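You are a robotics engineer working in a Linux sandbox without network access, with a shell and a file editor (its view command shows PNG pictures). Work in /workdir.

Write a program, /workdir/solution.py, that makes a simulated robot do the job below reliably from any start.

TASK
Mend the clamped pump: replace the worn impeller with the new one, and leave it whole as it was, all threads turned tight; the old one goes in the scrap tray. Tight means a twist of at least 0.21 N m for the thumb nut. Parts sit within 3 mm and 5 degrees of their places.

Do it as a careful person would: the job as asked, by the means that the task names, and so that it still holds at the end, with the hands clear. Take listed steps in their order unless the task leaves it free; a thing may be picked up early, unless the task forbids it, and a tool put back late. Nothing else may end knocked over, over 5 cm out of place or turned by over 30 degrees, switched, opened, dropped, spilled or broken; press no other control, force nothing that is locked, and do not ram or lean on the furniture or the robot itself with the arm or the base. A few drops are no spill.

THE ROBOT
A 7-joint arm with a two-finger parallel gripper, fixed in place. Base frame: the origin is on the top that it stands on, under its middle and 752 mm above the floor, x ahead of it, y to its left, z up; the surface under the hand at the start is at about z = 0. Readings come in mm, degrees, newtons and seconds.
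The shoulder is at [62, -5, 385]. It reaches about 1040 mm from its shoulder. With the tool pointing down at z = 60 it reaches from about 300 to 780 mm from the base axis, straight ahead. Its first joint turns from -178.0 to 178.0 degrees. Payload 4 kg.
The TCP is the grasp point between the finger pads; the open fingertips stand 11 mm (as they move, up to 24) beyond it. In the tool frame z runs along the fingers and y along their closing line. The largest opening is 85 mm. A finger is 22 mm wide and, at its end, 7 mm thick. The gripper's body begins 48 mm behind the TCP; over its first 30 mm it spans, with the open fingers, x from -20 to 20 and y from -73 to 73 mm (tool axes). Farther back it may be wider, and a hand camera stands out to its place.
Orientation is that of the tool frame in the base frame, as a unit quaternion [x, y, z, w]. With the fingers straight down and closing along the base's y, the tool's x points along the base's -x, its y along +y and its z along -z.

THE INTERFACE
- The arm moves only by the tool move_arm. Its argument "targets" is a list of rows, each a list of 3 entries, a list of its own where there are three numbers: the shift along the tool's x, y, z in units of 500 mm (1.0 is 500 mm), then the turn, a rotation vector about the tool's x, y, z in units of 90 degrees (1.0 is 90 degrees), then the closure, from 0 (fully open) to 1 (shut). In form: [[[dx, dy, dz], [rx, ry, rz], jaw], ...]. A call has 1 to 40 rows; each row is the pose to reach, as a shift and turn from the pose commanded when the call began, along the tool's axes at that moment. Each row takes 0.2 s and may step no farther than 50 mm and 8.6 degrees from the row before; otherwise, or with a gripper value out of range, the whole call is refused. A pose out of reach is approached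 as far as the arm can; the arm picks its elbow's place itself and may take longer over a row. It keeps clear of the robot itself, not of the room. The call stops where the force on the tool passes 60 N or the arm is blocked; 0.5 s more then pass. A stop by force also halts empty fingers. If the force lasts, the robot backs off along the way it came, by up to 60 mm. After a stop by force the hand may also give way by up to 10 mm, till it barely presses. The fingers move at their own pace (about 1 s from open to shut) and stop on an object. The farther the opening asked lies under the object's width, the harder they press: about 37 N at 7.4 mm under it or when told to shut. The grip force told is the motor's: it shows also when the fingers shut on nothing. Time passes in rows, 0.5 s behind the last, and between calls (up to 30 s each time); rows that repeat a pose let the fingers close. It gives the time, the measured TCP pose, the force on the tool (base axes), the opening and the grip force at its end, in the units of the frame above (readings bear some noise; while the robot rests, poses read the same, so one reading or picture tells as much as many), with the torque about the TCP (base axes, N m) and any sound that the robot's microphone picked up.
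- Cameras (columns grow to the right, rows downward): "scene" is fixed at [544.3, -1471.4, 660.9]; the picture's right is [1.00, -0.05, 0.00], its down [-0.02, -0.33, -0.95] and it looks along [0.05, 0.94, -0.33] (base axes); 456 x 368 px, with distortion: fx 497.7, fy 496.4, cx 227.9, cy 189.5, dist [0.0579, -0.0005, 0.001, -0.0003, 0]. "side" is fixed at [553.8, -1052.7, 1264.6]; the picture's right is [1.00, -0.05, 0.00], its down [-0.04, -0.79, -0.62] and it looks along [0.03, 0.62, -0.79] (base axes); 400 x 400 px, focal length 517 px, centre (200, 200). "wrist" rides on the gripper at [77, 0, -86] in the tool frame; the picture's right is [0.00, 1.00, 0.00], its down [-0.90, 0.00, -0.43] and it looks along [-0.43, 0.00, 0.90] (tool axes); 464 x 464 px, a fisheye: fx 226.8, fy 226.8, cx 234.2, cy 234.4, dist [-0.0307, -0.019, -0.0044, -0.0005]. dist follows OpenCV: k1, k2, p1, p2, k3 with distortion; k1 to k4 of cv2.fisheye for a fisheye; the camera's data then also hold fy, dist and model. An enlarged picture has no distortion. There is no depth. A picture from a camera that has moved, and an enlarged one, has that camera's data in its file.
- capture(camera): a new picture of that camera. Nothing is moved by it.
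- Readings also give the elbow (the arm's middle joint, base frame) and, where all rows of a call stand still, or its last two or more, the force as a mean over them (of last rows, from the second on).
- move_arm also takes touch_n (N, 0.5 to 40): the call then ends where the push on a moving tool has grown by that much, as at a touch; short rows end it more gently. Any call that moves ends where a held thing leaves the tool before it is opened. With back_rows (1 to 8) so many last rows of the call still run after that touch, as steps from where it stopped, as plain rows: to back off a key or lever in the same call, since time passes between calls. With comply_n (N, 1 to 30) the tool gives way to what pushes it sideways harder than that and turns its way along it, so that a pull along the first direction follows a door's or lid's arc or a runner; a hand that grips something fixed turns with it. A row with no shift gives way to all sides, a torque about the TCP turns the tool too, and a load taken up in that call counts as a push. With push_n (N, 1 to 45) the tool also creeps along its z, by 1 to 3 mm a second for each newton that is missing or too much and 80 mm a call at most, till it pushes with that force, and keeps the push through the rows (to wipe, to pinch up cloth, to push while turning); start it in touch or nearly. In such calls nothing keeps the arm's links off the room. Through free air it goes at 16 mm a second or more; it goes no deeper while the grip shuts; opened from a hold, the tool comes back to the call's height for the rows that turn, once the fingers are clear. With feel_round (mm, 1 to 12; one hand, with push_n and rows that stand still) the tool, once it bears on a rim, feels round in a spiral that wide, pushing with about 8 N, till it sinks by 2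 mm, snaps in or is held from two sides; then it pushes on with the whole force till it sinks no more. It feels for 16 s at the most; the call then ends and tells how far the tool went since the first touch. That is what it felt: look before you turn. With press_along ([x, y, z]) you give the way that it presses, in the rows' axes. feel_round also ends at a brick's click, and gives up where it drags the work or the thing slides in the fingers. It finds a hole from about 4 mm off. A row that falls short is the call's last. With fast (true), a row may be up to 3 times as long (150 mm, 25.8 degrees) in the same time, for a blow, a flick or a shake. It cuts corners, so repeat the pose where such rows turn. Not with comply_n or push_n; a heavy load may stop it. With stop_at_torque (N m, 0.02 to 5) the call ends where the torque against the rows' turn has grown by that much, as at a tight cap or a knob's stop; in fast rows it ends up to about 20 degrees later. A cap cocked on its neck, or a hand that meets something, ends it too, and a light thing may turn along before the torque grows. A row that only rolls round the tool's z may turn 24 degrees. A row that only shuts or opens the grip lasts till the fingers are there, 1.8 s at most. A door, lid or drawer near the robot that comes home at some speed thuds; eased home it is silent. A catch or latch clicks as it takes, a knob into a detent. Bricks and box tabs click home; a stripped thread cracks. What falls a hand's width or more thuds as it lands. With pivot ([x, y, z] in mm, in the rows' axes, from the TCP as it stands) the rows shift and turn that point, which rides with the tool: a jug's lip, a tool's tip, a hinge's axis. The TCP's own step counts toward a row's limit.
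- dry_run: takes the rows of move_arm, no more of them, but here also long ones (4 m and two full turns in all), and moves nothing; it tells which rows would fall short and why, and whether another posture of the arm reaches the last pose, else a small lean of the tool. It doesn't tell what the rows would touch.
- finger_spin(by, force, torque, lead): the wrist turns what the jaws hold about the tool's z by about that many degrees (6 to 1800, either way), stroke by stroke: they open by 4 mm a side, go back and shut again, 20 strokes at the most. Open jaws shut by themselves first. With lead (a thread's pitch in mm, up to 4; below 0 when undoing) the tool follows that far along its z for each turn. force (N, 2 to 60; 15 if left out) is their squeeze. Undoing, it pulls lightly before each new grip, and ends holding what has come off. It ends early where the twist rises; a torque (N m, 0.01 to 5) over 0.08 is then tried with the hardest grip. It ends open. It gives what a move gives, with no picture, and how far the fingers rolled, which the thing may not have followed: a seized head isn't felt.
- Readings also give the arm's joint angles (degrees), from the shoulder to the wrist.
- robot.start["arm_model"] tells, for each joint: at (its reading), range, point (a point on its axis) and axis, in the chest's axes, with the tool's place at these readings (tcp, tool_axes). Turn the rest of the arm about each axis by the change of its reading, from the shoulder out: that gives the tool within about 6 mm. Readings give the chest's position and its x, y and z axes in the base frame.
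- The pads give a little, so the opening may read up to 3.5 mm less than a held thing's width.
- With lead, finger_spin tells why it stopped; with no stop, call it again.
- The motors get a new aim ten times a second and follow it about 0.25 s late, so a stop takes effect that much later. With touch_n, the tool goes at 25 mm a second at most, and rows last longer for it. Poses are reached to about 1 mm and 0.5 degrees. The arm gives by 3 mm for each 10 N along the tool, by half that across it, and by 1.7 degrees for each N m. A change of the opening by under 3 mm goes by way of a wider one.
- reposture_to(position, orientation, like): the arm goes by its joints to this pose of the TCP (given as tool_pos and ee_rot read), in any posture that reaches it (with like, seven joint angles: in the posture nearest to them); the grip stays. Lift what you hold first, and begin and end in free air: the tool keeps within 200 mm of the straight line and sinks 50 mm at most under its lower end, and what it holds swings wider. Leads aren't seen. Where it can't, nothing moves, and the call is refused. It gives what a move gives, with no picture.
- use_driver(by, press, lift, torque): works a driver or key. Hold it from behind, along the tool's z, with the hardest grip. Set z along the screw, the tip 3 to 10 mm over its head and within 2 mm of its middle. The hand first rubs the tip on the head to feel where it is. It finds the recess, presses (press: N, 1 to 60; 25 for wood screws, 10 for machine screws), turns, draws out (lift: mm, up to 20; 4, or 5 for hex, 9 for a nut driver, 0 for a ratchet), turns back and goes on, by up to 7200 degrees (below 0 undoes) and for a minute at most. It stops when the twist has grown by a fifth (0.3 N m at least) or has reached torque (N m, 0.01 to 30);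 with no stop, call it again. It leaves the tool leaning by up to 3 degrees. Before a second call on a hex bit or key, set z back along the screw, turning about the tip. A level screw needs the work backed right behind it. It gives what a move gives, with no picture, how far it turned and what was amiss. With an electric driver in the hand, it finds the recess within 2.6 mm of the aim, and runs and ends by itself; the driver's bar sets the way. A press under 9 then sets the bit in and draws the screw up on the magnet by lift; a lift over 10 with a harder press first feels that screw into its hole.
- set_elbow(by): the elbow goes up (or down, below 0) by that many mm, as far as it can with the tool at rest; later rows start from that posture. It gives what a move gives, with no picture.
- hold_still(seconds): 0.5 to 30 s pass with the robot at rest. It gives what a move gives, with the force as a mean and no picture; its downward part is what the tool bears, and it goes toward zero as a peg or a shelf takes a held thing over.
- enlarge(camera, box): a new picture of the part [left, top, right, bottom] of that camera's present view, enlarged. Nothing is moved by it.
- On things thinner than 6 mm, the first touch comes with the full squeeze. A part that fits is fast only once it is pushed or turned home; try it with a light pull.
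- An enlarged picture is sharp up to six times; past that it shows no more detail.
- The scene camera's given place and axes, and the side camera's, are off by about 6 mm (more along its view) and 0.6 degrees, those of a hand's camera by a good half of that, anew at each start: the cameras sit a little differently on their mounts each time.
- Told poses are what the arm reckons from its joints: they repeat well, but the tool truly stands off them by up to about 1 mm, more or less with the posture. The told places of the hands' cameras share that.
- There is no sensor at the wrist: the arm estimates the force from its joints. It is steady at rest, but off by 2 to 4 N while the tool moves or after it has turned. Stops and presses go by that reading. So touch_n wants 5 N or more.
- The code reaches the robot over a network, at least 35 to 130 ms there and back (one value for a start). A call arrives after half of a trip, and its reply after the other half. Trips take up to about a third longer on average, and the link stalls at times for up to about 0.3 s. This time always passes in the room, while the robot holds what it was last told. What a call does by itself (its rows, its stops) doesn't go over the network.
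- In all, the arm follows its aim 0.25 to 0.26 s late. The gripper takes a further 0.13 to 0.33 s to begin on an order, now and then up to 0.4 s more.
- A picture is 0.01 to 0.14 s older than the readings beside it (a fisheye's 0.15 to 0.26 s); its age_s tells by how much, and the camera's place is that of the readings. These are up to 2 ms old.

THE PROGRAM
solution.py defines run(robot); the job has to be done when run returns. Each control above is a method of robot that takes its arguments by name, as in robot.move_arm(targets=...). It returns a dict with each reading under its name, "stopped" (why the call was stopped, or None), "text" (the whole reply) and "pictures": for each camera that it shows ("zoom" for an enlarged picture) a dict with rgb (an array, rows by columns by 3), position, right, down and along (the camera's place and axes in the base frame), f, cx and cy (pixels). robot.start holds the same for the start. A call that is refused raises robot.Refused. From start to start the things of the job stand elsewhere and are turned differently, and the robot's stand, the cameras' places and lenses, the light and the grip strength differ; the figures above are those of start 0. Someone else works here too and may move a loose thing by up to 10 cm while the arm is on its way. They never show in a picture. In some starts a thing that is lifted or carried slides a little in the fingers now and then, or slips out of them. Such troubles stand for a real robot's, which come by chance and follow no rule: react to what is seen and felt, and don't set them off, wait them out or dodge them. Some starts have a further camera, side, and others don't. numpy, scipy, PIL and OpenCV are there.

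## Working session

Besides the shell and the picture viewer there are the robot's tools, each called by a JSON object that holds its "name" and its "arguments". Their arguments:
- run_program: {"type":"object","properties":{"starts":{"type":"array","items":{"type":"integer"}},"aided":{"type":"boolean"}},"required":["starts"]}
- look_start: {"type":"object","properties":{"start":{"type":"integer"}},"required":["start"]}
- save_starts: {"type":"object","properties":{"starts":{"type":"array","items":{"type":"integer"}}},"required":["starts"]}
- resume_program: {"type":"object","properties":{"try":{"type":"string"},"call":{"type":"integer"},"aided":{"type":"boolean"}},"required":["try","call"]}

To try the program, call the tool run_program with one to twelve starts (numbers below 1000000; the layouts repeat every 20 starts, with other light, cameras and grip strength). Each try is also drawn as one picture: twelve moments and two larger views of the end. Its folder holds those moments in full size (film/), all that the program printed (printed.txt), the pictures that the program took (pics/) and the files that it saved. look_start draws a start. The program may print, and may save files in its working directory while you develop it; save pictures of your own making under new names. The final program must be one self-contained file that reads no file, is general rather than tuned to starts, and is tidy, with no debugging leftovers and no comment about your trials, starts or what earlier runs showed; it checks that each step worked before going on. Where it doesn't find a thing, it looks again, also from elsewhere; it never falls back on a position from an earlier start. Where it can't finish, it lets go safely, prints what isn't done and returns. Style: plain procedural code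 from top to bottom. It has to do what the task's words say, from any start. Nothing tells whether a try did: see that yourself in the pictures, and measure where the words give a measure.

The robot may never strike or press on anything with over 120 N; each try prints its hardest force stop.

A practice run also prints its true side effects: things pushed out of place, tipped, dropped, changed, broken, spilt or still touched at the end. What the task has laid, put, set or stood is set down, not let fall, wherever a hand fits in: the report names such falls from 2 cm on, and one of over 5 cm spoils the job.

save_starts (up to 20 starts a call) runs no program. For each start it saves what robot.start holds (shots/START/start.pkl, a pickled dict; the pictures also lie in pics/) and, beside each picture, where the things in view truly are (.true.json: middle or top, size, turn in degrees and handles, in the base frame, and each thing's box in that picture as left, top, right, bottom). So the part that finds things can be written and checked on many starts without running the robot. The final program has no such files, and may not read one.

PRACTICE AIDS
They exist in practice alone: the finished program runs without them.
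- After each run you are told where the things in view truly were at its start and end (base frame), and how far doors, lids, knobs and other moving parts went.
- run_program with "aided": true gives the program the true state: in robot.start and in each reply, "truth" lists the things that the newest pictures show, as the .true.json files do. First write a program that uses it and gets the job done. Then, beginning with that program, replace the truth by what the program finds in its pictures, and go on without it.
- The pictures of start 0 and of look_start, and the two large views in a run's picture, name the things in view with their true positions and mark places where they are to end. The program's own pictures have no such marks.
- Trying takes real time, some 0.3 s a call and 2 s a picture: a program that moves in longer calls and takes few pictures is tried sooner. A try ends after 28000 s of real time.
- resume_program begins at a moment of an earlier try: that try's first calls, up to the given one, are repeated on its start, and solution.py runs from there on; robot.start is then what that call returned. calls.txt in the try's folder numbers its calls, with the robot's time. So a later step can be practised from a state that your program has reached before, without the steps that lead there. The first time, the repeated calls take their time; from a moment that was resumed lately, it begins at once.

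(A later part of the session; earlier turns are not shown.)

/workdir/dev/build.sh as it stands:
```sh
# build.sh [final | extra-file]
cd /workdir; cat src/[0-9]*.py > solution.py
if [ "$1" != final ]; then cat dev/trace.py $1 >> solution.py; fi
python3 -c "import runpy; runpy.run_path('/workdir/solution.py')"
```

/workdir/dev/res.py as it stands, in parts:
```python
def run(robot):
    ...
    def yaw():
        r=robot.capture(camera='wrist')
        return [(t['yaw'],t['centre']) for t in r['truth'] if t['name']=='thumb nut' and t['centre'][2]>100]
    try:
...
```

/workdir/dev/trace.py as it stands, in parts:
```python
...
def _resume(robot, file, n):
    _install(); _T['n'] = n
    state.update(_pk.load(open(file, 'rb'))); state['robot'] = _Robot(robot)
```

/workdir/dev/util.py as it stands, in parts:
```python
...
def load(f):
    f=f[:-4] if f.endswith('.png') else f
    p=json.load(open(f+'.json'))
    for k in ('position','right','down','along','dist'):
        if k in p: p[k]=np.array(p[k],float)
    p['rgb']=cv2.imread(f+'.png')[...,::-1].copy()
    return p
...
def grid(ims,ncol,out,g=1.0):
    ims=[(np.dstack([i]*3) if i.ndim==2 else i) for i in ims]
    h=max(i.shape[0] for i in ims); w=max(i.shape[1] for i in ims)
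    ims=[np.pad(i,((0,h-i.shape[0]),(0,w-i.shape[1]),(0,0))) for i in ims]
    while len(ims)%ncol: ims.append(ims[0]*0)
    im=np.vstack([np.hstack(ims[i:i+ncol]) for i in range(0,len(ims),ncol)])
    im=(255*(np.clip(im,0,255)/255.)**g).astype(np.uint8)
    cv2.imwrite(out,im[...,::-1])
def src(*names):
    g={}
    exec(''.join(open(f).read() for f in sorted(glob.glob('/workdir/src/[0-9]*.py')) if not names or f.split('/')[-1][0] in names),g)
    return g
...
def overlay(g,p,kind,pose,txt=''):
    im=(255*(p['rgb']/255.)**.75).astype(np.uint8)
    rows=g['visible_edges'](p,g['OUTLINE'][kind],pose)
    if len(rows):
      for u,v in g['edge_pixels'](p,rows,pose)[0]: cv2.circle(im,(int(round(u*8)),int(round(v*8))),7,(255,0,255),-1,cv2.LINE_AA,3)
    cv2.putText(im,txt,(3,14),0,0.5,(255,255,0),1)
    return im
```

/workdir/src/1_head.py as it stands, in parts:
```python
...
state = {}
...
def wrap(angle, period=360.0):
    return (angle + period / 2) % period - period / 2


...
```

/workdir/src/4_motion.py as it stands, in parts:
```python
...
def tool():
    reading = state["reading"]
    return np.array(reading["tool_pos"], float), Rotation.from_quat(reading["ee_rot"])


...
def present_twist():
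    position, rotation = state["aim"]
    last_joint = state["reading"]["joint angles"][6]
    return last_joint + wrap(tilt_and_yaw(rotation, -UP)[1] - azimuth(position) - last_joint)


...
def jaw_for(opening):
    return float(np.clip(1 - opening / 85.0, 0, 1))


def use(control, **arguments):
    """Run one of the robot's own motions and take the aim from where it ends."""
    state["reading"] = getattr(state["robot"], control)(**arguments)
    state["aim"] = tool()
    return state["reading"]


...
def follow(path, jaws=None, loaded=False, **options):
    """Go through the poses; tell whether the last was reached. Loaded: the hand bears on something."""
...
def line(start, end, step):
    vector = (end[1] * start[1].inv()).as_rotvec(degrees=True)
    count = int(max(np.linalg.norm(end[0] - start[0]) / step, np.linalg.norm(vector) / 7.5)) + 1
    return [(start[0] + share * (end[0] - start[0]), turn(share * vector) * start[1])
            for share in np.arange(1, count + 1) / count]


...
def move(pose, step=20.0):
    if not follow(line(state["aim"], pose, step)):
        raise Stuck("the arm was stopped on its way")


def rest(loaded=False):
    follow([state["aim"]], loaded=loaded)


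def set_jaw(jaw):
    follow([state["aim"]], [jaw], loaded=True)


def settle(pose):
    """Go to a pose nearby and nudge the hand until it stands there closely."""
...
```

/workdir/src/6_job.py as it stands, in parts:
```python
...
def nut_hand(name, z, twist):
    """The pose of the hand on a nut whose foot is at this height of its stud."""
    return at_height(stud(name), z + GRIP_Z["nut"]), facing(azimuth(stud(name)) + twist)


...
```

```bash
cd /workdir; for s in 0 2 3 4 5 6 7 8 9 10; do echo == $s; sed -n '/> start_thread/,$p' runs/011_start$s/log.txt | grep -E '= grip|finger0|resisting' | sed 's/ q\[[^]]*\] ez[0-9]*//; s/= grip.*) \[(/[(/; s/thumb nut//g; s/([^(]*<d[^>]*>)//; s/the twist at the wrist//' | cut -c1-200; grep -oE 'g27.[0-9]/[0-9]+' runs/011_start$s/log.txt | sort | uniq -c | sort -rn | head -1; done
```

```text
== 0
[('', [551.0, -177.0, 231.0], -9.0, 0), ('', [469.0, -370.0, 8.0], -126.0, 0)]
   #226 finger0 t=522.9  F[1.2 -0.6 -0.7] Tz0.04 g41.6/0 fingers rolled: 207.0 | strokes: 4 | stopped:  rose to the torque asked for
= resisting_twist (first nut) -> 0.34
[('', [552.0, -177.0, 212.0], -37.0, 0), ('', [628.0, -254.0, 232.0], 2.0, 0)]
   #270 finger0 t=668.0  F[0.3 -1.2 -0.1] Tz-0.09 g41.6/0 fingers rolled: 209.0 | strokes: 4 | stopped:  rose to the torque asked for
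= resisting_twist (second nut) -> 0.37
     56 g27.6/37
== 2
[('', [510.0, 329.0, 8.0], 174.0, 0), ('', [453.0, 79.0, 232.0], -100.0, 1)]
   #228 finger0 t=524.9  F[1.6 0.1 -0.9] Tz-0.02 g41.6/0 fingers rolled: 184.0 | strokes: 3 | stopped:  rose to the torque asked for
= resisting_twist (first nut) -> 0.31
[('', [530.0, 156.0, 233.0], -114.0, 0), ('', [453.0, 78.0, 212.0], -130.0, 0)]
   #287 finger0 t=677.0  F[-0.2 0.6 1.2] Tz0.09 g41.6/0 fingers rolled: 164.0 | strokes: 3 | stopped:  rose to the torque asked for
= resisting_twist (second nut) -> 0.52
     71 g27.6/42
== 3
[('', [169.0, -389.0, 8.0], -167.0, 0), ('', [265.0, -625.0, 232.0], -48.0, 0)]
   #250 finger0 t=602.4  F[0.8 -0.2 0.5] Tz0.03 g41.7/0 fingers rolled: 210.0 | strokes: 5 | stopped:  rose to the torque asked for
= resisting_twist (first nut) -> 0.30
[('', [266.0, -517.0, 232.0], -51.0, 0), ('', [265.0, -624.0, 212.0], -76.0, 0)]
   #305 finger0 t=759.6  F[-2.1 0.3 0.6] Tz0.02 g41.7/0 fingers rolled: 197.0 | strokes: 4 | stopped:  rose to the torque asked for
= resisting_twist (second nut) -> 0.24
   #314 finger0 t=781.2  F[-0.9 -0.8 0.4] Tz0.21 g41.7/0 fingers rolled: 11.0 | strokes: 2 | stopped:  rose to the torque asked for
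= resisting_twist (second nut) -> 0.35
     11 g27.5/35
== 4
[('', [552.0, -177.0, 232.0], -6.0, 0), ('', [489.0, -390.0, 8.0], -136.0, 0)]
   #229 finger0 t=534.2  F[2.0 1.8 1.5] Tz-0.03 g41.5/0 fingers rolled: 164.0 | strokes: 4 | stopped:  rose to the torque asked for
= resisting_twist (first nut) -> 0.29
[('', [552.0, -177.0, 212.0], -31.0, 0), ('', [629.0, -254.0, 231.0], -8.0, 0)]
   #277 finger0 t=681.5  F[-1.4 -1.4 0.9] Tz0.06 g41.5/0 fingers rolled: 183.0 | strokes: 4 | stopped:  rose to the torque asked for
= resisting_twist (second nut) -> 0.26
   #292 finger0 t=706.5  F[0.1 1.4 -1.6] Tz0.04 g41.5/0 fingers rolled: 2.0 | strokes: 2 | stopped:  rose to the torque asked for
= resisting_twist (second nut) -> 0.35
     48 g27.5/47
== 5
[('', [247.0, 481.0, 232.0], 78.0, 1), ('', [70.0, 600.0, 8.0], 2.0, 0)]
   #243 finger0 t=520.5  F[-0.6 1.9 -0.9] Tz-0.16 g41.5/0 fingers rolled: 164.0 | strokes: 4 | stopped:  rose to the torque asked for
= resisting_twist (first nut) -> 0.31
[('', [248.0, 482.0, 212.0], 49.0, 0), ('', [324.0, 559.0, 232.0], 88.0, 0)]
   #299 finger0 t=702.7  F[-1.5 0.5 -0.8] Tz-0.14 g41.5/0 fingers rolled: 365.0 | strokes: 7 | stopped:  rose to the torque asked for
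= resisting_twist (second nut) -> 0.39
     39 g27.5/38
== 6
[('', [445.0, -141.0, 232.0], 176.0, 1), ('', [501.0, -390.0, 8.0], -41.0, 0)]
   #288 finger0 t=600.6  F[0.6 2.8 0.7] Tz-0.11 g41.5/0 fingers rolled: 184.0 | strokes: 4 | stopped:  rose to the torque asked for
= resisting_twist (first nut) -> 0.19
   #296 finger0 t=621.1  F[-0.8 -0.1 0.5] Tz-0.1 g41.5/0 fingers rolled: 2.0 | strokes: 2 | stopped:  rose to the torque asked for
= resisting_twist (first nut) -> 0.43
[('', [446.0, -142.0, 212.0], 146.0, 0), ('', [522.0, -217.0, 232.0], 85.0, 1)]
   #351 finger0 t=767.5  F[1.8 1.7 -0.9] Tz0.06 g41.5/0 fingers rolled: 200.0 | strokes: 4 | stopped:  rose to the torque asked for
= resisting_twist (second nut) -> 0.39
     53 g27.5/38
== 7
[('', [414.0, 266.0, 233.0], 43.0, 0), ('', [632.0, 131.0, 8.0], -88.0, 0)]
   #223 finger0 t=514.2  F[-0.6 -0.2 -3.6] Tz-0.14 g41.6/0 fingers rolled: 173.0 | strokes: 3 | stopped:  rose to the torque asked for
= resisting_twist (first nut) -> 0.24
   #235 finger0 t=540.7  F[-1.7 -1.6 -0.6] Tz0.02 g41.6/0 fingers rolled: 22.0 | strokes: 2 | stopped:  rose to the torque asked for
= resisting_twist (first nut) -> 0.42
[('', [416.0, 265.0, 212.0], 16.0, 0), ('', [523.0, 265.0, 233.0], 39.0, 1)]
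   #280 finger0 t=684.1  F[-2.0 1.2 0.5] Tz-0.04 g41.6/0 fingers rolled: 213.0 | strokes: 4 | stopped:  rose to the torque asked for
= resisting_twist (second nut) -> 0.23
   #288 finger0 t=704.4  F[-1.1 1.6 1.8] Tz-0.1 g41.6/0 fingers rolled: 1.0 | strokes: 2 | stopped:  rose to the torque asked for
= resisting_twist (second nut) -> 0.31
     72 g27.6/36
== 8
[('', [417.0, 264.0, 232.0], 47.0, 0), ('', [631.0, 139.0, 8.0], -85.0, 0)]
   #224 finger0 t=556.8  F[1.0 1.2 -3.0] Tz-0.24 g41.6/0 fingers rolled: 228.0 | strokes: 7 | stopped:  rose to the torque asked for
= resisting_twist (first nut) -> 0.36
[('', [416.0, 265.0, 212.0], 16.0, 0), ('', [525.0, 265.0, 232.0], 40.0, 0)]
   #280 finger0 t=707.2  F[-0.9 -3.3 -1.5] Tz-0.11 g41.6/0 fingers rolled: 164.0 | strokes: 3 | stopped:  rose to the torque asked for
= resisting_twist (second nut) -> 0.34
     70 g27.6/35
== 9
[('', [417.0, 214.0, 232.0], 41.0, 0), ('', [560.0, 30.0, 8.0], -95.0, 0)]
   #227 finger0 t=505.6  F[-0.4 1.8 0.9] Tz0.0 g41.6/0 fingers rolled: 185.0 | strokes: 3 | stopped:  rose to the torque asked for
= resisting_twist (first nut) -> 0.38
[('', [416.0, 215.0, 212.0], 12.0, 0), ('', [524.0, 214.0, 232.0], 36.0, 1)]
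   #282 finger0 t=654.2  F[-1.0 -1.9 0.0] Tz-0.12 g41.6/0 fingers rolled: 164.0 | strokes: 3 | stopped:  rose to the torque asked for
= resisting_twist (second nut) -> 0.20
   #289 finger0 t=675.2  F[-0.8 -0.2 -0.1] Tz0.03 g41.6/0 fingers rolled: 1.0 | strokes: 2 | stopped:  rose to the torque asked for
= resisting_twist (second nut) -> 0.34
     79 g27.5/45
== 10
[('', [69.0, 510.0, 8.0], -134.0, 0), ('', [263.0, 377.0, 231.0], -49.0, 1)]
   #218 finger0 t=508.6  F[1.6 1.8 0.5] Tz0.0 g41.6/0 fingers rolled: 185.0 | strokes: 3 | stopped:  rose to the torque asked for
= resisting_twist (first nut) -> 0.39
[('', [264.0, 484.0, 232.0], -46.0, 1), ('', [265.0, 376.0, 212.0], -76.0, 0)]
   #274 finger0 t=662.9  F[2.6 4.4 3.5] Tz0.24 g41.6/0 fingers rolled: 213.0 | strokes: 4 | stopped:  rose to the torque asked for
= resisting_twist (second nut) -> 0.46
     77 g27.6/44
```

```bash
cd /workdir; cat > dev/res.py <<'E'

def run(robot):
    _resume(robot, '/workdir/runs/009_start1/state_180.pkl', 219)
    state['reading']=robot.start; state['aim']=tool(); state['jaw']=jaw_for(38.7)
    def yaw():
        r=robot.capture(camera='wrist')
        return [wrap(-7-t['yaw']) for t in r['truth'] if t['name']=='thumb nut' and t['centre'][2]>100][0]
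    try:
        name='first nut'
        H=lambda a: nut_hand(name,204.0,a)
        move(H(90)); set_jaw(1.0); follow(line(state['aim'],H(-76),10),loaded=True); print('YAW',yaw())
        for a0,lim,rate in [(20,0.21,1),(35,0.21,1),(0,0.21,1),(10,0.21,2),(20,0.12,1),(27,0.3,1),(12,0.3,2),(20,0.4,2),(20,0.5,3)]:
            set_jaw(jaw_for(39)); settle(H(a0)); set_jaw(1.0); rest(True)
            follow([H(a0-rate*i) for i in range(1,41)],loaded=True,stop_at_torque=lim)
            print('YAW lim',lim,'rate',rate,'hand turned',round(a0-present_twist(),1),'nut',yaw())
            r=use('hold_still',seconds=2)
            y=yaw()
            a=present_twist()
            follow(line(state['aim'],H(a+y+8),10),loaded=True); print('YAW back',yaw())
        print(r['text'])
    finally: print(' '*2000)
E
bash dev/build.sh dev/res.py
```

```text
(no output)
```

{"name": "resume_program", "arguments": {"try": "009_start1", "call": 219, "aided": true}}

```text
start 1: the program ran to its end; ended at 669 s after 106 calls; force stops 0; side effects: rp nut is still touched; picture: runs/012_start1/film.png
truly, at the start (base frame, mm): new impeller middle [676.0, -303.0, 12.0], turned -18.0 degrees; strainer cover middle [484.0, -180.0, 196.0], turned -45.0 degrees; thumb nut middle [446.0, -142.0, 212.0], turned -45.0 degrees; thumb nut middle [523.0, -219.0, 212.0], turned -45.0 degrees; scrap tray top [283.0, 71.0, 4.0], turned -45.0 degrees; submersible pump middle [533.0, 277.0, 140.0], turned -41.0 degrees
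truly, at the end (base frame, mm): strainer cover middle [485.0, -180.0, 196.0], turned -45.0 degrees; thumb nut middle [446.0, -142.0, 212.0], turned -23.0 degrees; thumb nut middle [400.0, -369.0, 8.0], turned -129.0 degrees; worn impeller middle [320.0, 56.0, 16.0], turned -10.0 degrees; scrap tray top [283.0, 71.0, 4.0], turned -45.0 degrees; scrap tray middle [283.0, 71.0, 18.0], turned -45.0 degrees
,-0.0>) F[-0.4 -0.9 -4.4] Tz-0.27 g27.6/40 q[-4, 27, 22, 109, -14, 46, -47] ez758 
YAW back 16.0
t: 666.6
tool_pos: [445.7, -142.8, 230.0]
ee_rot: [-0.5, 0.866, -0.001, -0.001]
ft_force: [-3.9, 2.4, 1.7]
mean force: [-3.7, 1.49, 0.38]
wrist_torque: [-0.12, -0.51, -0.08]
finger_gap: 27.6
gripper_force: 39.7
joint angles: [3.1, 28.8, 33.0, 109.2, -20.6, 47.8, -79.3]
elbow: [266.0, 4.9, 752.1]
chest position: [0.0, 0.0, 384.9]
chest axes: [[1.0, 0.0, -0.0001], [0.0, 1.0, 0.0], [0.0001, 0.0, 1.0]]
```

```bash
cd /workdir; cut -c1-200 runs/012_start1/printed.txt | sed 's/ q\[[^]]*\] ez[0-9]*//; s/(\[[^]]*\] //' | grep -v 'g3[89]\..\/0' | tr '\n' ' ' | sed 's/   #/\n#/g'
```

```text
#221 move_a1 t=496.9 <d 69.2 t-0.1,-0.1>) F[-0.8 -1.2 -0.7] Tz0.13 g27.6/40  
#222 move_a23 t=502.9 <d -96.3 t-0.0,-0.2>) F[0.5 1.0 -3.4] Tz-0.07 g27.6/40  YAW -12.0 
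#225 move_a1 t=509.6 <d -0.5 t-0.0,-0.3>) F[0.6 -1.0 -2.4] Tz0.03 g27.6/40  
#226 move_a1 t=510.4 <d -0.5 t-0.0,-0.3>) F[0.2 -0.1 -2.5] Tz0.04 g27.6/40  
#227 move_a40 t=517.0 <d -24.6 t0.1,-0.0>) F[-0.9 2.0 0.3] Tz0.03 g27.6/40 stopped in row 25: the torque grew by the amount asked; the comm YAW lim 0.21 rate 1 hand turned 24.4 nut 12.0 
#228 hold_s0 t=519.7 <d -24.6 t0.1,-0.0>) F[-0.7 1.8 0.3] Tz0.03 g27.6/40  
#229 move_a3 t=521.0 <d -4.6 t0.0,0.0>) F[0.6 3.4 1.2] Tz-0.05 g27.6/39  YAW back -8.0 
#237 move_a1 t=529.1 <d 14.7 t0.4,-0.1>) F[-1.0 1.3 0.5] Tz0.11 g27.9/39  
#238 move_a1 t=529.9 <d 14.7 t0.4,-0.1>) F[-1.4 1.9 0.6] Tz0.14 g27.9/40  
#239 move_a40 t=540.2 <d -16.1 t0.3,-0.0>) F[1.8 2.8 0.6] Tz-0.08 g27.9/40 stopped in row 33: the torque grew by the amount asked; the comm YAW lim 0.21 rate 1 hand turned 30.8 nut 21.0 
#240 hold_s0 t=542.9 <d -15.8 t0.5,-0.1>) F[0.9 1.3 1.8] Tz-0.25 g27.9/40  
#241 move_a4 t=544.4 <d 13.3 t0.2,0.3>) F[0.8 0.3 2.5] Tz-0.18 g27.9/40  YAW back -8.0 
#244 move_a1 t=548.5 <d -20.1 t0.2,0.2>) F[0.5 0.2 0.8] Tz-0.06 g27.6/40  
#245 move_a1 t=549.3 <d -20.1 t0.2,0.2>) F[1.0 0.4 0.6] Tz-0.04 g27.6/40  
#246 move_a40 t=562.5 <d -58.2 t-0.0,0.2>) F[1.9 3.1 -0.9] Tz-0.26 g27.6/40 stopped in row 39: the torque grew by the amount asked; the  YAW lim 0.21 rate 1 hand turned 37.9 nut 28.0 
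#247 hold_s0 t=565.2 <d -57.7 t-0.1,0.1>) F[0.7 2.7 0.7] Tz-0.23 g27.6/40  
#248 move_a5 t=566.9 <d -21.9 t-0.2,0.2>) F[-0.1 2.9 0.3] Tz-0.06 g27.6/40  YAW back -2.0 
#256 move_a1 t=575.5 <d -10.4 t0.0,0.2>) F[0.6 1.5 -0.5] Tz-0.11 g27.6/40  
#257 move_a1 t=576.3 <d -10.4 t0.0,0.2>) F[1.3 1.7 -0.4] Tz-0.13 g27.6/40  
#258 move_a40 t=579.6 <d -26.6 t0.2,-0.1>) F[0.8 1.6 1.3] Tz0.0 g27.6/39 stopped in row 9: the torque grew by the amount asked; the comman YAW lim 0.21 rate 2 hand turned 16.4 nut 15.0 
#259 hold_s0 t=582.4 <d -26.3 t0.2,-0.1>) F[0.4 0.1 2.7] Tz-0.01 g27.6/40  
#260 move_a3 t=583.7 <d -4.2 t0.1,-0.0>) F[-0.3 3.1 1.0] Tz0.01 g27.6/40  YAW back -8.0 
#263 move_a1 t=587.1 <d -0.3 t0.2,0.1>) F[-0.2 3.7 0.8] Tz0.01 g27.6/40  
#264 move_a1 t=587.9 <d -0.3 t0.2,0.1>) F[0.1 3.4 0.5] Tz0.01 g27.6/40  
#265 move_a40 t=593.6 <d -13.4 t0.4,0.1>) F[0.6 1.7 0.9] Tz0.02 g27.6/39 stopped in row 14: the torque grew by the amount asked; the comma YAW lim 0.12 rate 1 hand turned 13.2 nut 5.0 
#266 hold_s0 t=596.4 <d -13.3 t0.4,0.1>) F[1.4 0.4 1.0] Tz-0.01 g27.6/40  
#267 move_a2 t=597.5 <d -0.2 t0.2,0.1>) F[0.4 1.9 1.1] Tz-0.05 g27.6/40  YAW back -8.0 
#270 move_a1 t=601.0 <d 7.0 t-0.0,0.1>) F[-0.2 1.5 0.7] Tz0.1 g27.9/40  
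#271 move_a1 t=601.8 <d 7.0 t-0.0,0.1>) F[-0.1 2.3 0.5] Tz0.1 g27.9/40  
#272 move_a40 t=612.0 <d -28.6 t0.1,-0.3>) F[-1.2 2.7 2.4] Tz0.1 g27.6/40 stopped in row 37: the torque grew by the amount asked; the comm YAW lim 0.3 rate 1 hand turned 35.3 nut 21.0 
#273 hold_s0 t=614.7 <d -28.6 t0.1,-0.3>) F[-0.9 1.2 1.8] Tz0.19 g27.6/39  
#274 move_a4 t=616.3 <d 0.6 t0.2,-0.1>) F[-0.9 0.6 0.6] Tz-0.09 g27.6/40  YAW back -8.0 
#277 move_a1 t=620.1 <d -8.5 t0.2,-0.2>) F[-0.1 0.7 1.4] Tz-0.02 g27.9/39  
#278 move_a1 t=620.9 <d -8.5 t0.2,-0.2>) F[-0.7 1.4 1.3] Tz-0.01 g27.9/40  
#279 move_a40 t=626.7 <d -35.2 t0.1,-0.1>) F[-0.4 0.3 -0.5] Tz-0.14 g27.9/40 stopped in row 14: the torque grew by the amount asked; the  YAW lim 0.3 rate 2 hand turned 26.9 nut 18.0 
#280 hold_s0 t=629.4 <d -35.0 t0.1,-0.1>) F[-0.8 -2.1 0.4] Tz-0.14 g27.9/40  
#281 move_a4 t=631.0 <d -8.9 t0.1,-0.0>) F[0.0 0.3 0.3] Tz0.01 g27.9/40  YAW back -8.0 
#284 move_a1 t=634.7 <d 0.0 t0.1,0.0>) F[0.3 1.9 0.5] Tz-0.01 g27.6/40  
#285 move_a1 t=635.5 <d -0.0 t0.1,-0.1>) F[0.0 2.4 0.6] Tz-0.02 g27.6/39  
#286 move_a40 t=641.0 <d -33.8 t0.2,-0.2>) F[-0.9 2.4 0.9] Tz0.0 g27.6/40 stopped in row 18: the torque grew by the amount asked; the com YAW lim 0.4 rate 2 hand turned 33.6 nut 25.0 
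#287 hold_s0 t=643.7 <d -33.4 t0.3,-0.2>) F[-1.3 0.4 -0.7] Tz0.28 g27.6/40  
#288 move_a5 t=645.4 <d -0.6 t0.2,-0.0>) F[0.1 -0.6 0.8] Tz-0.05 g27.6/40  YAW back -7.0 
#293 move_a1 t=650.5 <d -0.2 t-0.1,0.1>) F[0.8 0.9 1.1] Tz0.06 g27.6/40  
#294 move_a1 t=651.3 <d -0.2 t-0.1,0.1>) F[1.5 1.6 0.9] Tz0.04 g27.6/40  
#295 move_a40 t=663.9 <d -119.7 t-0.3,-0.0>) F[-2.5 0.4 -1.3] Tz-0.17 g27.6/40  YAW lim 0.5 rate 3 hand turned 120.0 nut 32.0 
#296 hold_s0 t=666.6 <d -120.0 t-0.2,0.0>) F[-3.9 2.4 1.7] Tz-0.08 g27.6/40  
#297 move_a6 t=668.5 <d -80.5 t-0.3,-0.0>) F[-0.4 -0.9 -4.4] Tz-0.27 g27.6/40  YAW back 16.0 t: 666.6 tool_pos: [445.7, -142.8, 230.0] ee_rot: [-0.5, 0.866, -0.001, -0.001] ft_force: [-3.9, 2.4, 1.7] mean force: [-3.7, 1.49, 0.38] wrist_torque: [-0.12, -0.51, -0.08] finger_gap: 27.6 gripper_force: 39.7 joint angles: [3.1, 28.8, 33.0, 109.2, -20.6, 47.8, -79.3] elbow: [266.0, 4.9, 752.1] chest position: [0.0, 0.0, 384.9] chest axes: [[1.0, 0.0, -0.0001], [0.0, 1.0, 0.0], [0.0001, 0.0, 1.0]]                                                                                                                                                                                                          grep: warning: stray \ before /
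```

```bash
cd /workdir; for s in 0 5 6 11; do echo == $s; grep -B5 -A14 -E '^! (fit_|remove_).*Slipped' runs/011_start$s/log.txt | sed 's/ q\[[^]]*\] ez[0-9]*//' | cut -c1-260; done
```

```text
== 0
> park (new impeller) #144 t=330.8 real=389
= free_spot (new impeller) -> [360.0 -340.0 0.0]
   #145 move_a13 t=333.3 ([496.3 -384.3 100.4] <d -41.4 t-5.3,-6.0>) F[0.8 -0.6 0.5] Tz0.08 g0.0/28 stopped in row 10: the held thing left the tool; the commanded pose is now the measured one
   #146 move_a3 t=334.4 ([498.1 -383.4 101.1] <d -41.1 t-5.2,-6.0>) F[0.8 -0.2 0.6] Tz-0.01 g0.0/29 
! park Slipped 
! fit_impeller Slipped 
> recover (new impeller) #146 t=334.4 real=393
   #147 move_a1 t=336.1 ([498.1 -383.4 101.0] <d -41.1 t-5.2,-6.0>) F[1.0 -0.4 0.5] Tz0.01 g50.4/0 
   #148 move_a5 t=337.7 ([498.4 -383.9 141.8] <d -41.1 t-5.3,-6.1>) F[1.6 0.3 -1.0] Tz0.02 g50.4/0 
> look_for (new impeller) #148 t=337.7 real=396
   #149 move_a1 t=338.4 ([498.3 -383.7 141.0] <d -41.1 t-5.2,-6.0>) F[1.2 0.0 -1.2] Tz0.02 g50.4/0 
  . refine pic151 impeller (([621.6 -397.4 -0.6] <u -33.8 t0.0,-0.2>) 0.87)
= fit_upright (pic151 impeller ([619.6 -398.0 0.0] <u 0.0 t0.0,0.0>) 25) -> ([621.3 -397.5 -0.0] <u -33.8 t0.0,0.0>)
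= look_for  -> ([621.3 -397.5 -0.0] <u -33.8 t0.0,0.0>)
> fit_impeller (new impeller) #151 t=338.4 real=400
> pick_up (new impeller) #151 t=338.4 real=400
   #152 move_a4 t=340.3 ([621.6 -396.9 93.3] <d -35.2 t0.1,0.2>) F[-0.2 -0.3 0.3] Tz0.08 g37.3/0 
   #153 move_a1 t=341.0 ([621.3 -397.4 93.5] <d -35.3 t-0.1,0.0>) F[-0.5 0.0 0.1] Tz0.08 g37.3/0 
  . refine pic154 impeller (([620.7 -397.8 -0.3] <u -33.7 t0.1,0.1>) 0.84)
= fit_upright (pic154 impeller ([621.3 -397.5 -0.0] <u -33.8 t0.0,0.0>) 18) -> ([620.9 -398.0 -0.0] <u -33.7 t0.0,0.0>)
== 5
= pick_up  -> True
> slide_on list5 #179 t=352.2 real=430
   #180 move_a17 t=354.2 ([111.9 509.1 133.6] <d 111.3 t0.7,-0.0>) F[-1.2 -1.2 0.5] Tz-0.13 g0.0/30 stopped in row 7: the held thing left the tool; the commanded pose is now the measured one
   #181 move_a3 t=355.3 ([111.4 507.3 131.0] <d 111.4 t0.3,0.1>) F[-0.3 -1.2 -0.6] Tz-0.08 g0.0/30 
! slide_on Slipped 
! fit_cover Slipped 
> recover (cover) #181 t=355.3 real=433
   #182 move_a1 t=357.1 ([111.4 507.3 130.9] <d 111.4 t0.2,0.1>) F[0.1 -1.1 -0.5] Tz-0.09 g50.5/0 
   #183 move_a5 t=358.6 ([111.8 507.6 171.0] <d 111.4 t0.3,0.1>) F[-2.0 0.7 0.5] Tz-0.15 g50.5/0 
> look_for (cover) #183 t=358.6 real=436
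   #184 move_a1 t=359.3 ([111.7 507.6 170.7] <d 111.4 t0.2,0.1>) F[-1.7 0.5 0.8] Tz-0.14 g50.5/0 
  . refine pic186 cover (([30.2 479.6 -0.1] <u 8.9 t0.0,-0.0>) 0.97)
= fit_upright (pic186 cover ([31.3 481.3 0.0] <u 0.0 t0.0,0.0>) 25) -> ([30.2 479.6 0.0] <u 8.9 t0.0,0.0>)
= look_for  -> ([30.2 479.6 0.0] <u 8.9 t0.0,0.0>)
> fit_cover (cover) #186 t=359.3 real=440
> pick_up (cover) #186 t=359.3 real=440
   #187 move_a4 t=361.2 ([30.7 479.0 112.1] <d 98.8 t-0.1,-0.2>) F[0.1 0.4 1.0] Tz-0.08 g28.5/0 
   #188 move_a1 t=362.0 ([30.4 479.3 112.4] <d 99.0 t-0.1,0.1>) F[-0.3 0.7 0.1] Tz-0.11 g28.5/0 
  . refine pic189 cover (([30.1 479.7 -0.2] <u 8.9 t0.0,-0.1>) 1.00)
= fit_upright (pic189 cover ([30.2 479.6 0.0] <u 8.9 t0.0,0.0>) 18) -> ([30.0 479.8 0.0] <u 8.9 t0.0,0.0>)
== 6
> park (first nut) #63 t=135.5 real=185
= free_spot (first nut) -> [330.0 -300.0 0.0]
   #64 move_a26 t=138.2 ([410.9 -209.6 299.2] <d 37.9 t0.2,0.1>) F[-0.4 -0.4 1.2] Tz0.06 g0.0/31 heard: thud | stopped in row 11: the held thing left the tool; the commanded pose is now the measured one
   #65 move_a3 t=139.3 ([411.0 -209.4 299.1] <d 38.1 t0.2,0.1>) F[-0.2 -0.3 1.1] Tz0.06 g0.0/31 
! park Slipped 
! remove_nut Slipped 
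> recover (first nut) #65 t=139.3 real=190
   #66 move_a1 t=140.9 ([411.0 -209.4 299.1] <d 38.1 t0.2,0.1>) F[-0.3 -0.5 1.4] Tz0.06 g50.0/0 
   #67 move_a5 t=142.5 ([411.1 -208.9 339.5] <d 38.1 t0.2,0.1>) F[-0.1 0.2 -0.3] Tz0.08 g50.0/0 
> look_for (first nut) #67 t=142.5 real=192
   #68 move_a1 t=143.3 ([411.1 -208.9 339.0] <d 38.1 t0.2,0.1>) F[0.1 0.0 -0.7] Tz0.07 g50.0/0 
  . refine pic70 nut (([368.2 -176.7 -0.0] <u -5.4 t0.0,-0.0>) 0.69)
= fit_upright (pic70 nut ([367.0 -176.2 0.0] <u 0.0 t0.0,0.0>) 25) -> ([368.2 -176.7 0.0] <u -5.4 t0.0,0.0>)
= look_for  -> ([368.2 -176.7 0.0] <u -5.4 t0.0,0.0>)
> remove_nut (first nut) #70 t=143.3 real=196
> pick_up (first nut) #70 t=143.3 real=196
   #71 move_a30 t=150.5 ([368.8 -177.1 81.8] <d -134.8 t-0.0,0.1>) F[-1.2 0.5 0.5] Tz0.2 g46.0/0 
   #72 move_a1 t=151.3 ([368.2 -176.9 81.5] <d -134.8 t-0.3,0.0>) F[-0.7 0.8 0.2] Tz0.08 g46.0/0 
  . refine pic73 nut (([367.9 -176.4 -0.1] <u -5.4 t-0.0,-0.1>) 0.79)
= fit_upright (pic73 nut ([368.2 -176.7 0.0] <u -5.4 t0.0,0.0>) 18) -> ([367.8 -176.5 0.0] <u -5.4 t0.0,0.0>)
--
> park (second nut) #121 t=274.5 real=337
= free_spot (second nut) -> [500.0 -390.0 0.0]
   #122 move_a25 t=277.9 ([516.1 -313.0 243.0] <d 13.3 t0.6,0.4>) F[-0.9 0.2 -3.5] Tz0.29 g0.0/31 heard: thud | stopped in row 15: the held thing left the tool; the commanded pose is now the measured one
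   #123 move_a3 t=279.1 ([517.7 -313.6 246.4] <d 13.4 t0.3,0.2>) F[-1.2 0.1 0.2] Tz0.11 g0.0/31 
! park Slipped 
! remove_nut Slipped 
> recover (second nut) #123 t=279.1 real=341
   #124 move_a1 t=280.7 ([517.7 -313.5 246.3] <d 13.4 t0.3,0.2>) F[-0.9 0.3 0.5] Tz0.11 g50.0/0 
   #125 move_a5 t=282.3 ([517.0 -313.5 287.2] <d 13.4 t0.3,0.2>) F[-0.7 -0.3 0.6] Tz0.16 g50.0/0 
> look_for (second nut) #125 t=282.3 real=343
   #126 move_a1 t=283.0 ([516.9 -313.5 286.9] <d 13.4 t0.3,0.2>) F[-0.4 -0.4 0.9] Tz0.15 g50.0/0 
  . refine pic128 nut (([520.1 -289.5 -0.1] <u 5.9 t0.0,0.1>) 0.66)
= fit_upright (pic128 nut ([519.5 -289.4 0.0] <u 0.0 t0.0,0.0>) 25) -> ([520.2 -289.5 0.0] <u 5.9 t0.0,0.0>)
= look_for  -> ([520.2 -289.5 0.0] <u 5.9 t0.0,0.0>)
> remove_nut (second nut) #128 t=283.0 real=347
> pick_up (second nut) #128 t=283.0 real=347
   #129 move_a14 t=287.0 ([520.5 -289.2 82.0] <d -47.0 t0.0,0.1>) F[0.7 -0.4 1.5] Tz0.17 g46.0/0 
   #130 move_a1 t=287.8 ([520.0 -289.1 82.3] <d -47.0 t0.0,0.1>) F[-0.7 -1.0 2.0] Tz0.15 g46.0/0 
  . refine pic131 nut (([519.8 -289.5 0.2] <u 5.9 t-0.0,0.1>) 0.79)
= fit_upright (pic131 nut ([520.2 -289.5 0.0] <u 5.9 t0.0,0.0>) 18) -> ([519.8 -289.4 0.0] <u 5.9 t0.0,0.0>)
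--
= pick_up  -> True
> slide_on list5 #182 t=372.9 real=439
   #183 move_a15 t=376.1 ([542.4 -204.7 310.5] <d -32.9 t-0.3,-0.4>) F[-0.1 -0.6 2.4] Tz-0.08 g0.0/30 heard: thud | stopped in row 14: the held thing left the tool; the commanded pose is now the measured one
   #184 move_a3 t=377.4 ([543.1 -205.0 310.0] <d -32.8 t-0.3,-0.3>) F[-0.1 -0.7 2.1] Tz-0.06 g0.0/30 
! slide_on Slipped 
! fit_impeller Slipped 
> recover (new impeller) #184 t=377.4 real=444
   #185 move_a1 t=379.0 ([543.1 -205.0 310.0] <d -32.8 t-0.3,-0.4>) F[-0.4 -0.5 1.6] Tz-0.06 g50.0/0 
   #186 move_a5 t=380.5 ([543.5 -205.0 350.0] <d -32.8 t-0.3,-0.4>) F[0.1 -0.4 0.3] Tz-0.16 g50.0/0 
> look_for (new impeller) #186 t=380.5 real=446
   #187 move_a1 t=381.3 ([543.3 -204.9 350.2] <d -32.8 t-0.3,-0.4>) F[-0.4 -0.2 0.3] Tz-0.16 g50.0/0 
  . refine pic189 impeller (([610.6 -234.5 -0.0] <u -21.6 t-0.0,-0.0>) 0.99)
= fit_upright (pic189 impeller ([610.6 -234.6 0.0] <u 0.0 t0.0,0.0>) 25) -> ([610.6 -234.5 0.0] <u -21.6 t0.0,0.0>)
= look_for  -> ([610.6 -234.5 0.0] <u -21.6 t0.0,0.0>)
> fit_impeller (new impeller) #189 t=381.3 real=450
> pick_up (new impeller) #189 t=381.3 real=450
   #190 move_a9 t=384.6 ([611.0 -234.4 93.2] <d -53.0 t0.0,0.0>) F[-1.9 -0.2 0.9] Tz-0.1 g38.0/0 
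   #191 move_a1 t=385.4 ([610.9 -234.5 93.5] <d -53.0 t-0.1,-0.1>) F[-2.1 -0.3 0.9] Tz-0.1 g38.0/0 
  . refine pic192 impeller (([610.3 -234.1 -0.5] <u -22.4 t0.1,0.1>) 0.83)
= fit_upright (pic192 impeller ([610.6 -234.5 0.0] <u -21.6 t0.0,0.0>) 18) -> ([610.5 -234.3 0.0] <u -22.4 t0.0,0.0>)
--
= pick_up  -> True
> slide_on list5 #196 t=391.5 real=460
   #197 move_a15 t=395.1 ([487.9 -182.7 305.4] <d -17.2 t-0.2,0.1>) F[-1.9 -2.3 -2.7] Tz-0.05 g0.0/30 heard: thud | stopped in row 15: the held thing left the tool; the commanded pose is now the measured one
   #198 move_a3 t=396.3 ([489.5 -183.1 307.3] <d -17.4 t-0.2,-0.1>) F[-2.2 -2.2 0.6] Tz-0.1 g0.0/30 
! slide_on Slipped 
! fit_impeller Slipped 
> recover (new impeller) #198 t=396.3 real=466
   #199 move_a1 t=397.9 ([489.5 -183.1 307.3] <d -17.4 t-0.2,-0.1>) F[-2.2 -2.5 0.6] Tz-0.11 g49.5/0 
   #200 move_a5 t=399.4 ([488.5 -183.0 347.7] <d -17.4 t-0.2,-0.1>) F[-1.4 -1.2 -1.1] Tz-0.15 g49.5/0 
> look_for (new impeller) #200 t=399.4 real=469
   #201 move_a1 t=400.2 ([488.6 -183.1 347.2] <d -17.4 t-0.2,-0.1>) F[-2.2 -0.8 -0.4] Tz-0.2 g49.5/0 
  . refine pic203 impeller (([631.5 -684.3 -0.3] <u 15.5 t-0.1,-0.0>) 0.67)
= fit_upright (pic203 impeller ([631.5 -681.2 0.0] <u 0.0 t0.0,0.0>) 25) -> ([631.5 -683.9 0.0] <u 15.5 t0.0,0.0>)
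= look_for  -> ([631.5 -683.9 0.0] <u 15.5 t0.0,0.0>)
> fit_impeller (new impeller) #203 t=400.2 real=474
> pick_up (new impeller) #203 t=400.2 real=474
   #204 move_a18 t=405.1 ([624.1 -673.7 95.5] <d -50.1 t-25.2,-21.0>) F[-2.0 -0.6 -0.9] Tz0.03 g37.5/0 
   #205 move_a1 t=405.9 ([623.2 -673.6 95.7] <d -50.1 t-25.5,-21.0>) F[-1.8 -0.4 -0.6] Tz-0.06 g37.5/0 
  . refine pic206 impeller (([629.9 -682.4 0.2] <u 15.8 t-0.1,0.1>) 0.98)
= fit_upright (pic206 impeller ([631.5 -683.9 0.0] <u 15.5 t0.0,0.0>) 18) -> ([629.9 -682.3 0.0] <u 15.8 t0.0,0.0>)
== 11
> park (first nut) #68 t=155.9 real=217
= free_spot (first nut) -> [260.0 -360.0 0.0]
   #69 move_a21 t=158.1 ([134.6 -436.3 333.3] <d -1.1 t0.1,0.3>) F[0.1 -0.4 0.6] Tz0.01 g0.0/29 stopped in row 8: the held thing left the tool; the commanded pose is now the measured one
   #70 move_a3 t=159.3 ([134.3 -436.4 333.4] <d -1.1 t0.2,0.3>) F[-0.3 0.5 0.7] Tz0.04 g0.0/29 
! park Slipped 
! remove_nut Slipped 
> recover (first nut) #70 t=159.3 real=220
   #71 move_a1 t=160.9 ([134.3 -436.4 333.4] <d -1.1 t0.2,0.3>) F[-0.6 0.2 0.8] Tz0.03 g49.9/0 
   #72 move_a5 t=162.5 ([134.1 -436.0 373.3] <d -1.1 t0.1,0.2>) F[0.7 -0.2 1.5] Tz0.02 g49.9/0 
> look_for (first nut) #72 t=162.5 real=222
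   #73 move_a1 t=163.3 ([134.4 -436.1 373.1] <d -1.1 t0.2,0.3>) F[0.7 -0.2 1.9] Tz0.02 g49.9/0 
   #75 move_a13 t=167.1 ([120.6 -360.1 299.6] <d -80.3 t-0.1,-0.1>) F[0.0 -0.5 1.1] Tz-0.04 g49.9/0 
   #76 move_a1 t=167.9 ([120.6 -360.5 299.7] <d -80.2 t-0.1,-0.2>) F[-0.2 -0.5 1.2] Tz-0.05 g49.9/0 
   #78 move_a16 t=172.2 ([62.4 -462.0 299.6] <d 19.9 t0.1,0.2>) F[0.1 1.1 1.7] Tz0.12 g49.9/0 
   #79 move_a1 t=173.0 ([62.4 -462.2 300.0] <d 19.8 t0.1,0.2>) F[0.6 0.6 1.7] Tz0.08 g49.9/0 
   #81 move_a30 t=180.2 ([211.3 -435.8 300.5] <d 179.7 t0.0,0.0>) F[2.0 0.1 1.6] Tz-0.07 g49.9/0 
   #82 move_a1 t=181.0 ([210.8 -436.1 300.5] <d 179.7 t0.0,0.0>) F[1.7 -0.3 1.5] Tz-0.08 g49.9/0 
   #84 move_a27 t=187.4 ([263.7 -555.4 320.5] <d 7.2 t0.2,-0.2>) F[-0.4 -0.2 0.7] Tz0.01 g49.9/0 
   #85 move_a1 t=188.2 ([263.7 -555.1 320.3] <d 7.1 t0.2,-0.1>) F[-1.3 -0.8 0.5] Tz0.03 g49.9/0 
   #87 move_a26 t=194.6 ([-13.9 -587.4 319.7] <d -174.3 t-0.3,-0.2>) F[2.8 -1.2 1.8] Tz-0.07 g49.9/0 
```

View /workdir/runs/011_start6/film.png

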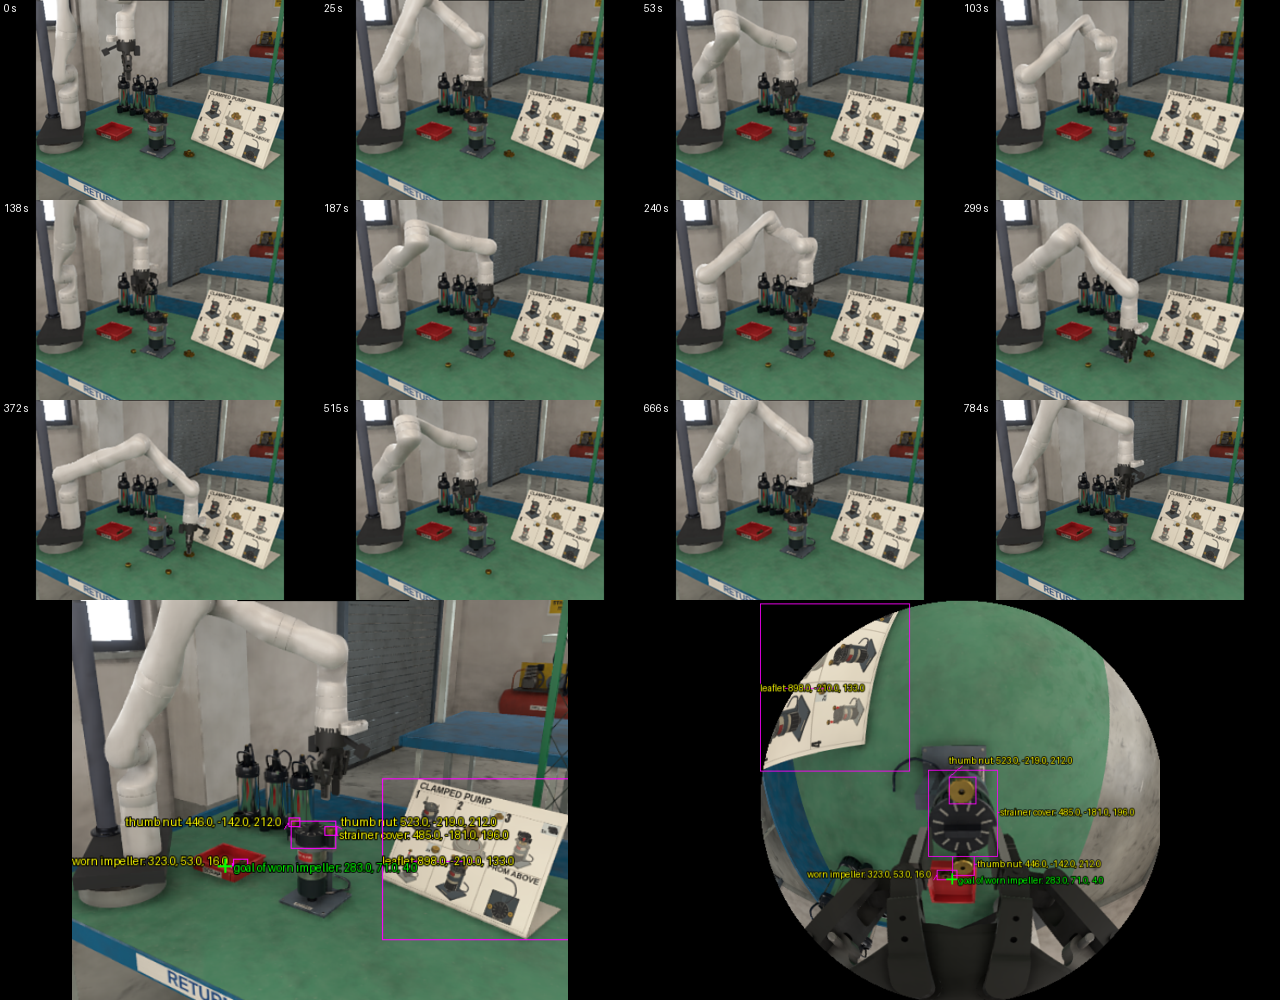

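```bash
cd /workdir; cat > dev/fits.py <<'E'
# fits.py out ncol files...   overlay of saved fits
from util import *
g=src('1','2')
ims=[]
for f in sys.argv[3:]:
    p,kind,guess,r,caller,truth=pickle.load(open(f,'rb'))
    im=overlay(g,p,kind,r[0],f"{f.split('/')[-2][4:]} {p.get('n')} {caller} {r[1]:.2f}") if kind in g['OUTLINE'] and not __import__('os').environ.get('RAW') else (255*(p['rgb']/255.)**.7).astype(np.uint8)
    ims.append(cv2.resize(im,(400,400),interpolation=cv2.INTER_AREA))
grid(ims,int(sys.argv[2]),sys.argv[1])
E
ls runs/011_start6/fit*; cd dev; RAW=1 python3 fits.py /tmp/a.png 4 ../runs/011_start6/fit_00{70,73}.pkl ../runs/011_start6/fit_01{28,31,89,92}.pkl ../runs/011_start6/fit_020{3,6}.pkl ../runs/011_start5/fit_018{6,9}.pkl ../runs/009_start1/fit_0{191,223}.pkl
```

```text
runs/011_start6/fit_0002.pkl
runs/011_start6/fit_0007.pkl
runs/011_start6/fit_0011.pkl
runs/011_start6/fit_0015.pkl
runs/011_start6/fit_0019.pkl
runs/011_start6/fit_0022.pkl
runs/011_start6/fit_0070.pkl
runs/011_start6/fit_0073.pkl
runs/011_start6/fit_0080.pkl
runs/011_start6/fit_0128.pkl
runs/011_start6/fit_0131.pkl
runs/011_start6/fit_0138.pkl
runs/011_start6/fit_0156.pkl
runs/011_start6/fit_0163.pkl
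runs/011_start6/fit_0178.pkl
runs/011_start6/fit_0189.pkl
runs/011_start6/fit_0192.pkl
runs/011_start6/fit_0203.pkl
runs/011_start6/fit_0206.pkl
runs/011_start6/fit_0213.pkl
runs/011_start6/fit_0220.pkl
runs/011_start6/fit_0228.pkl
runs/011_start6/fit_0234.pkl
runs/011_start6/fit_0237.pkl
runs/011_start6/fit_0245.pkl
runs/011_start6/fit_0252.pkl
runs/011_start6/fit_0255.pkl
runs/011_start6/fit_0263.pkl
runs/011_start6/fit_0316.pkl
runs/011_start6/fit_0319.pkl
runs/011_start6/fit_0327.pkl
runs/011_start6/fit_0366.pkl
```

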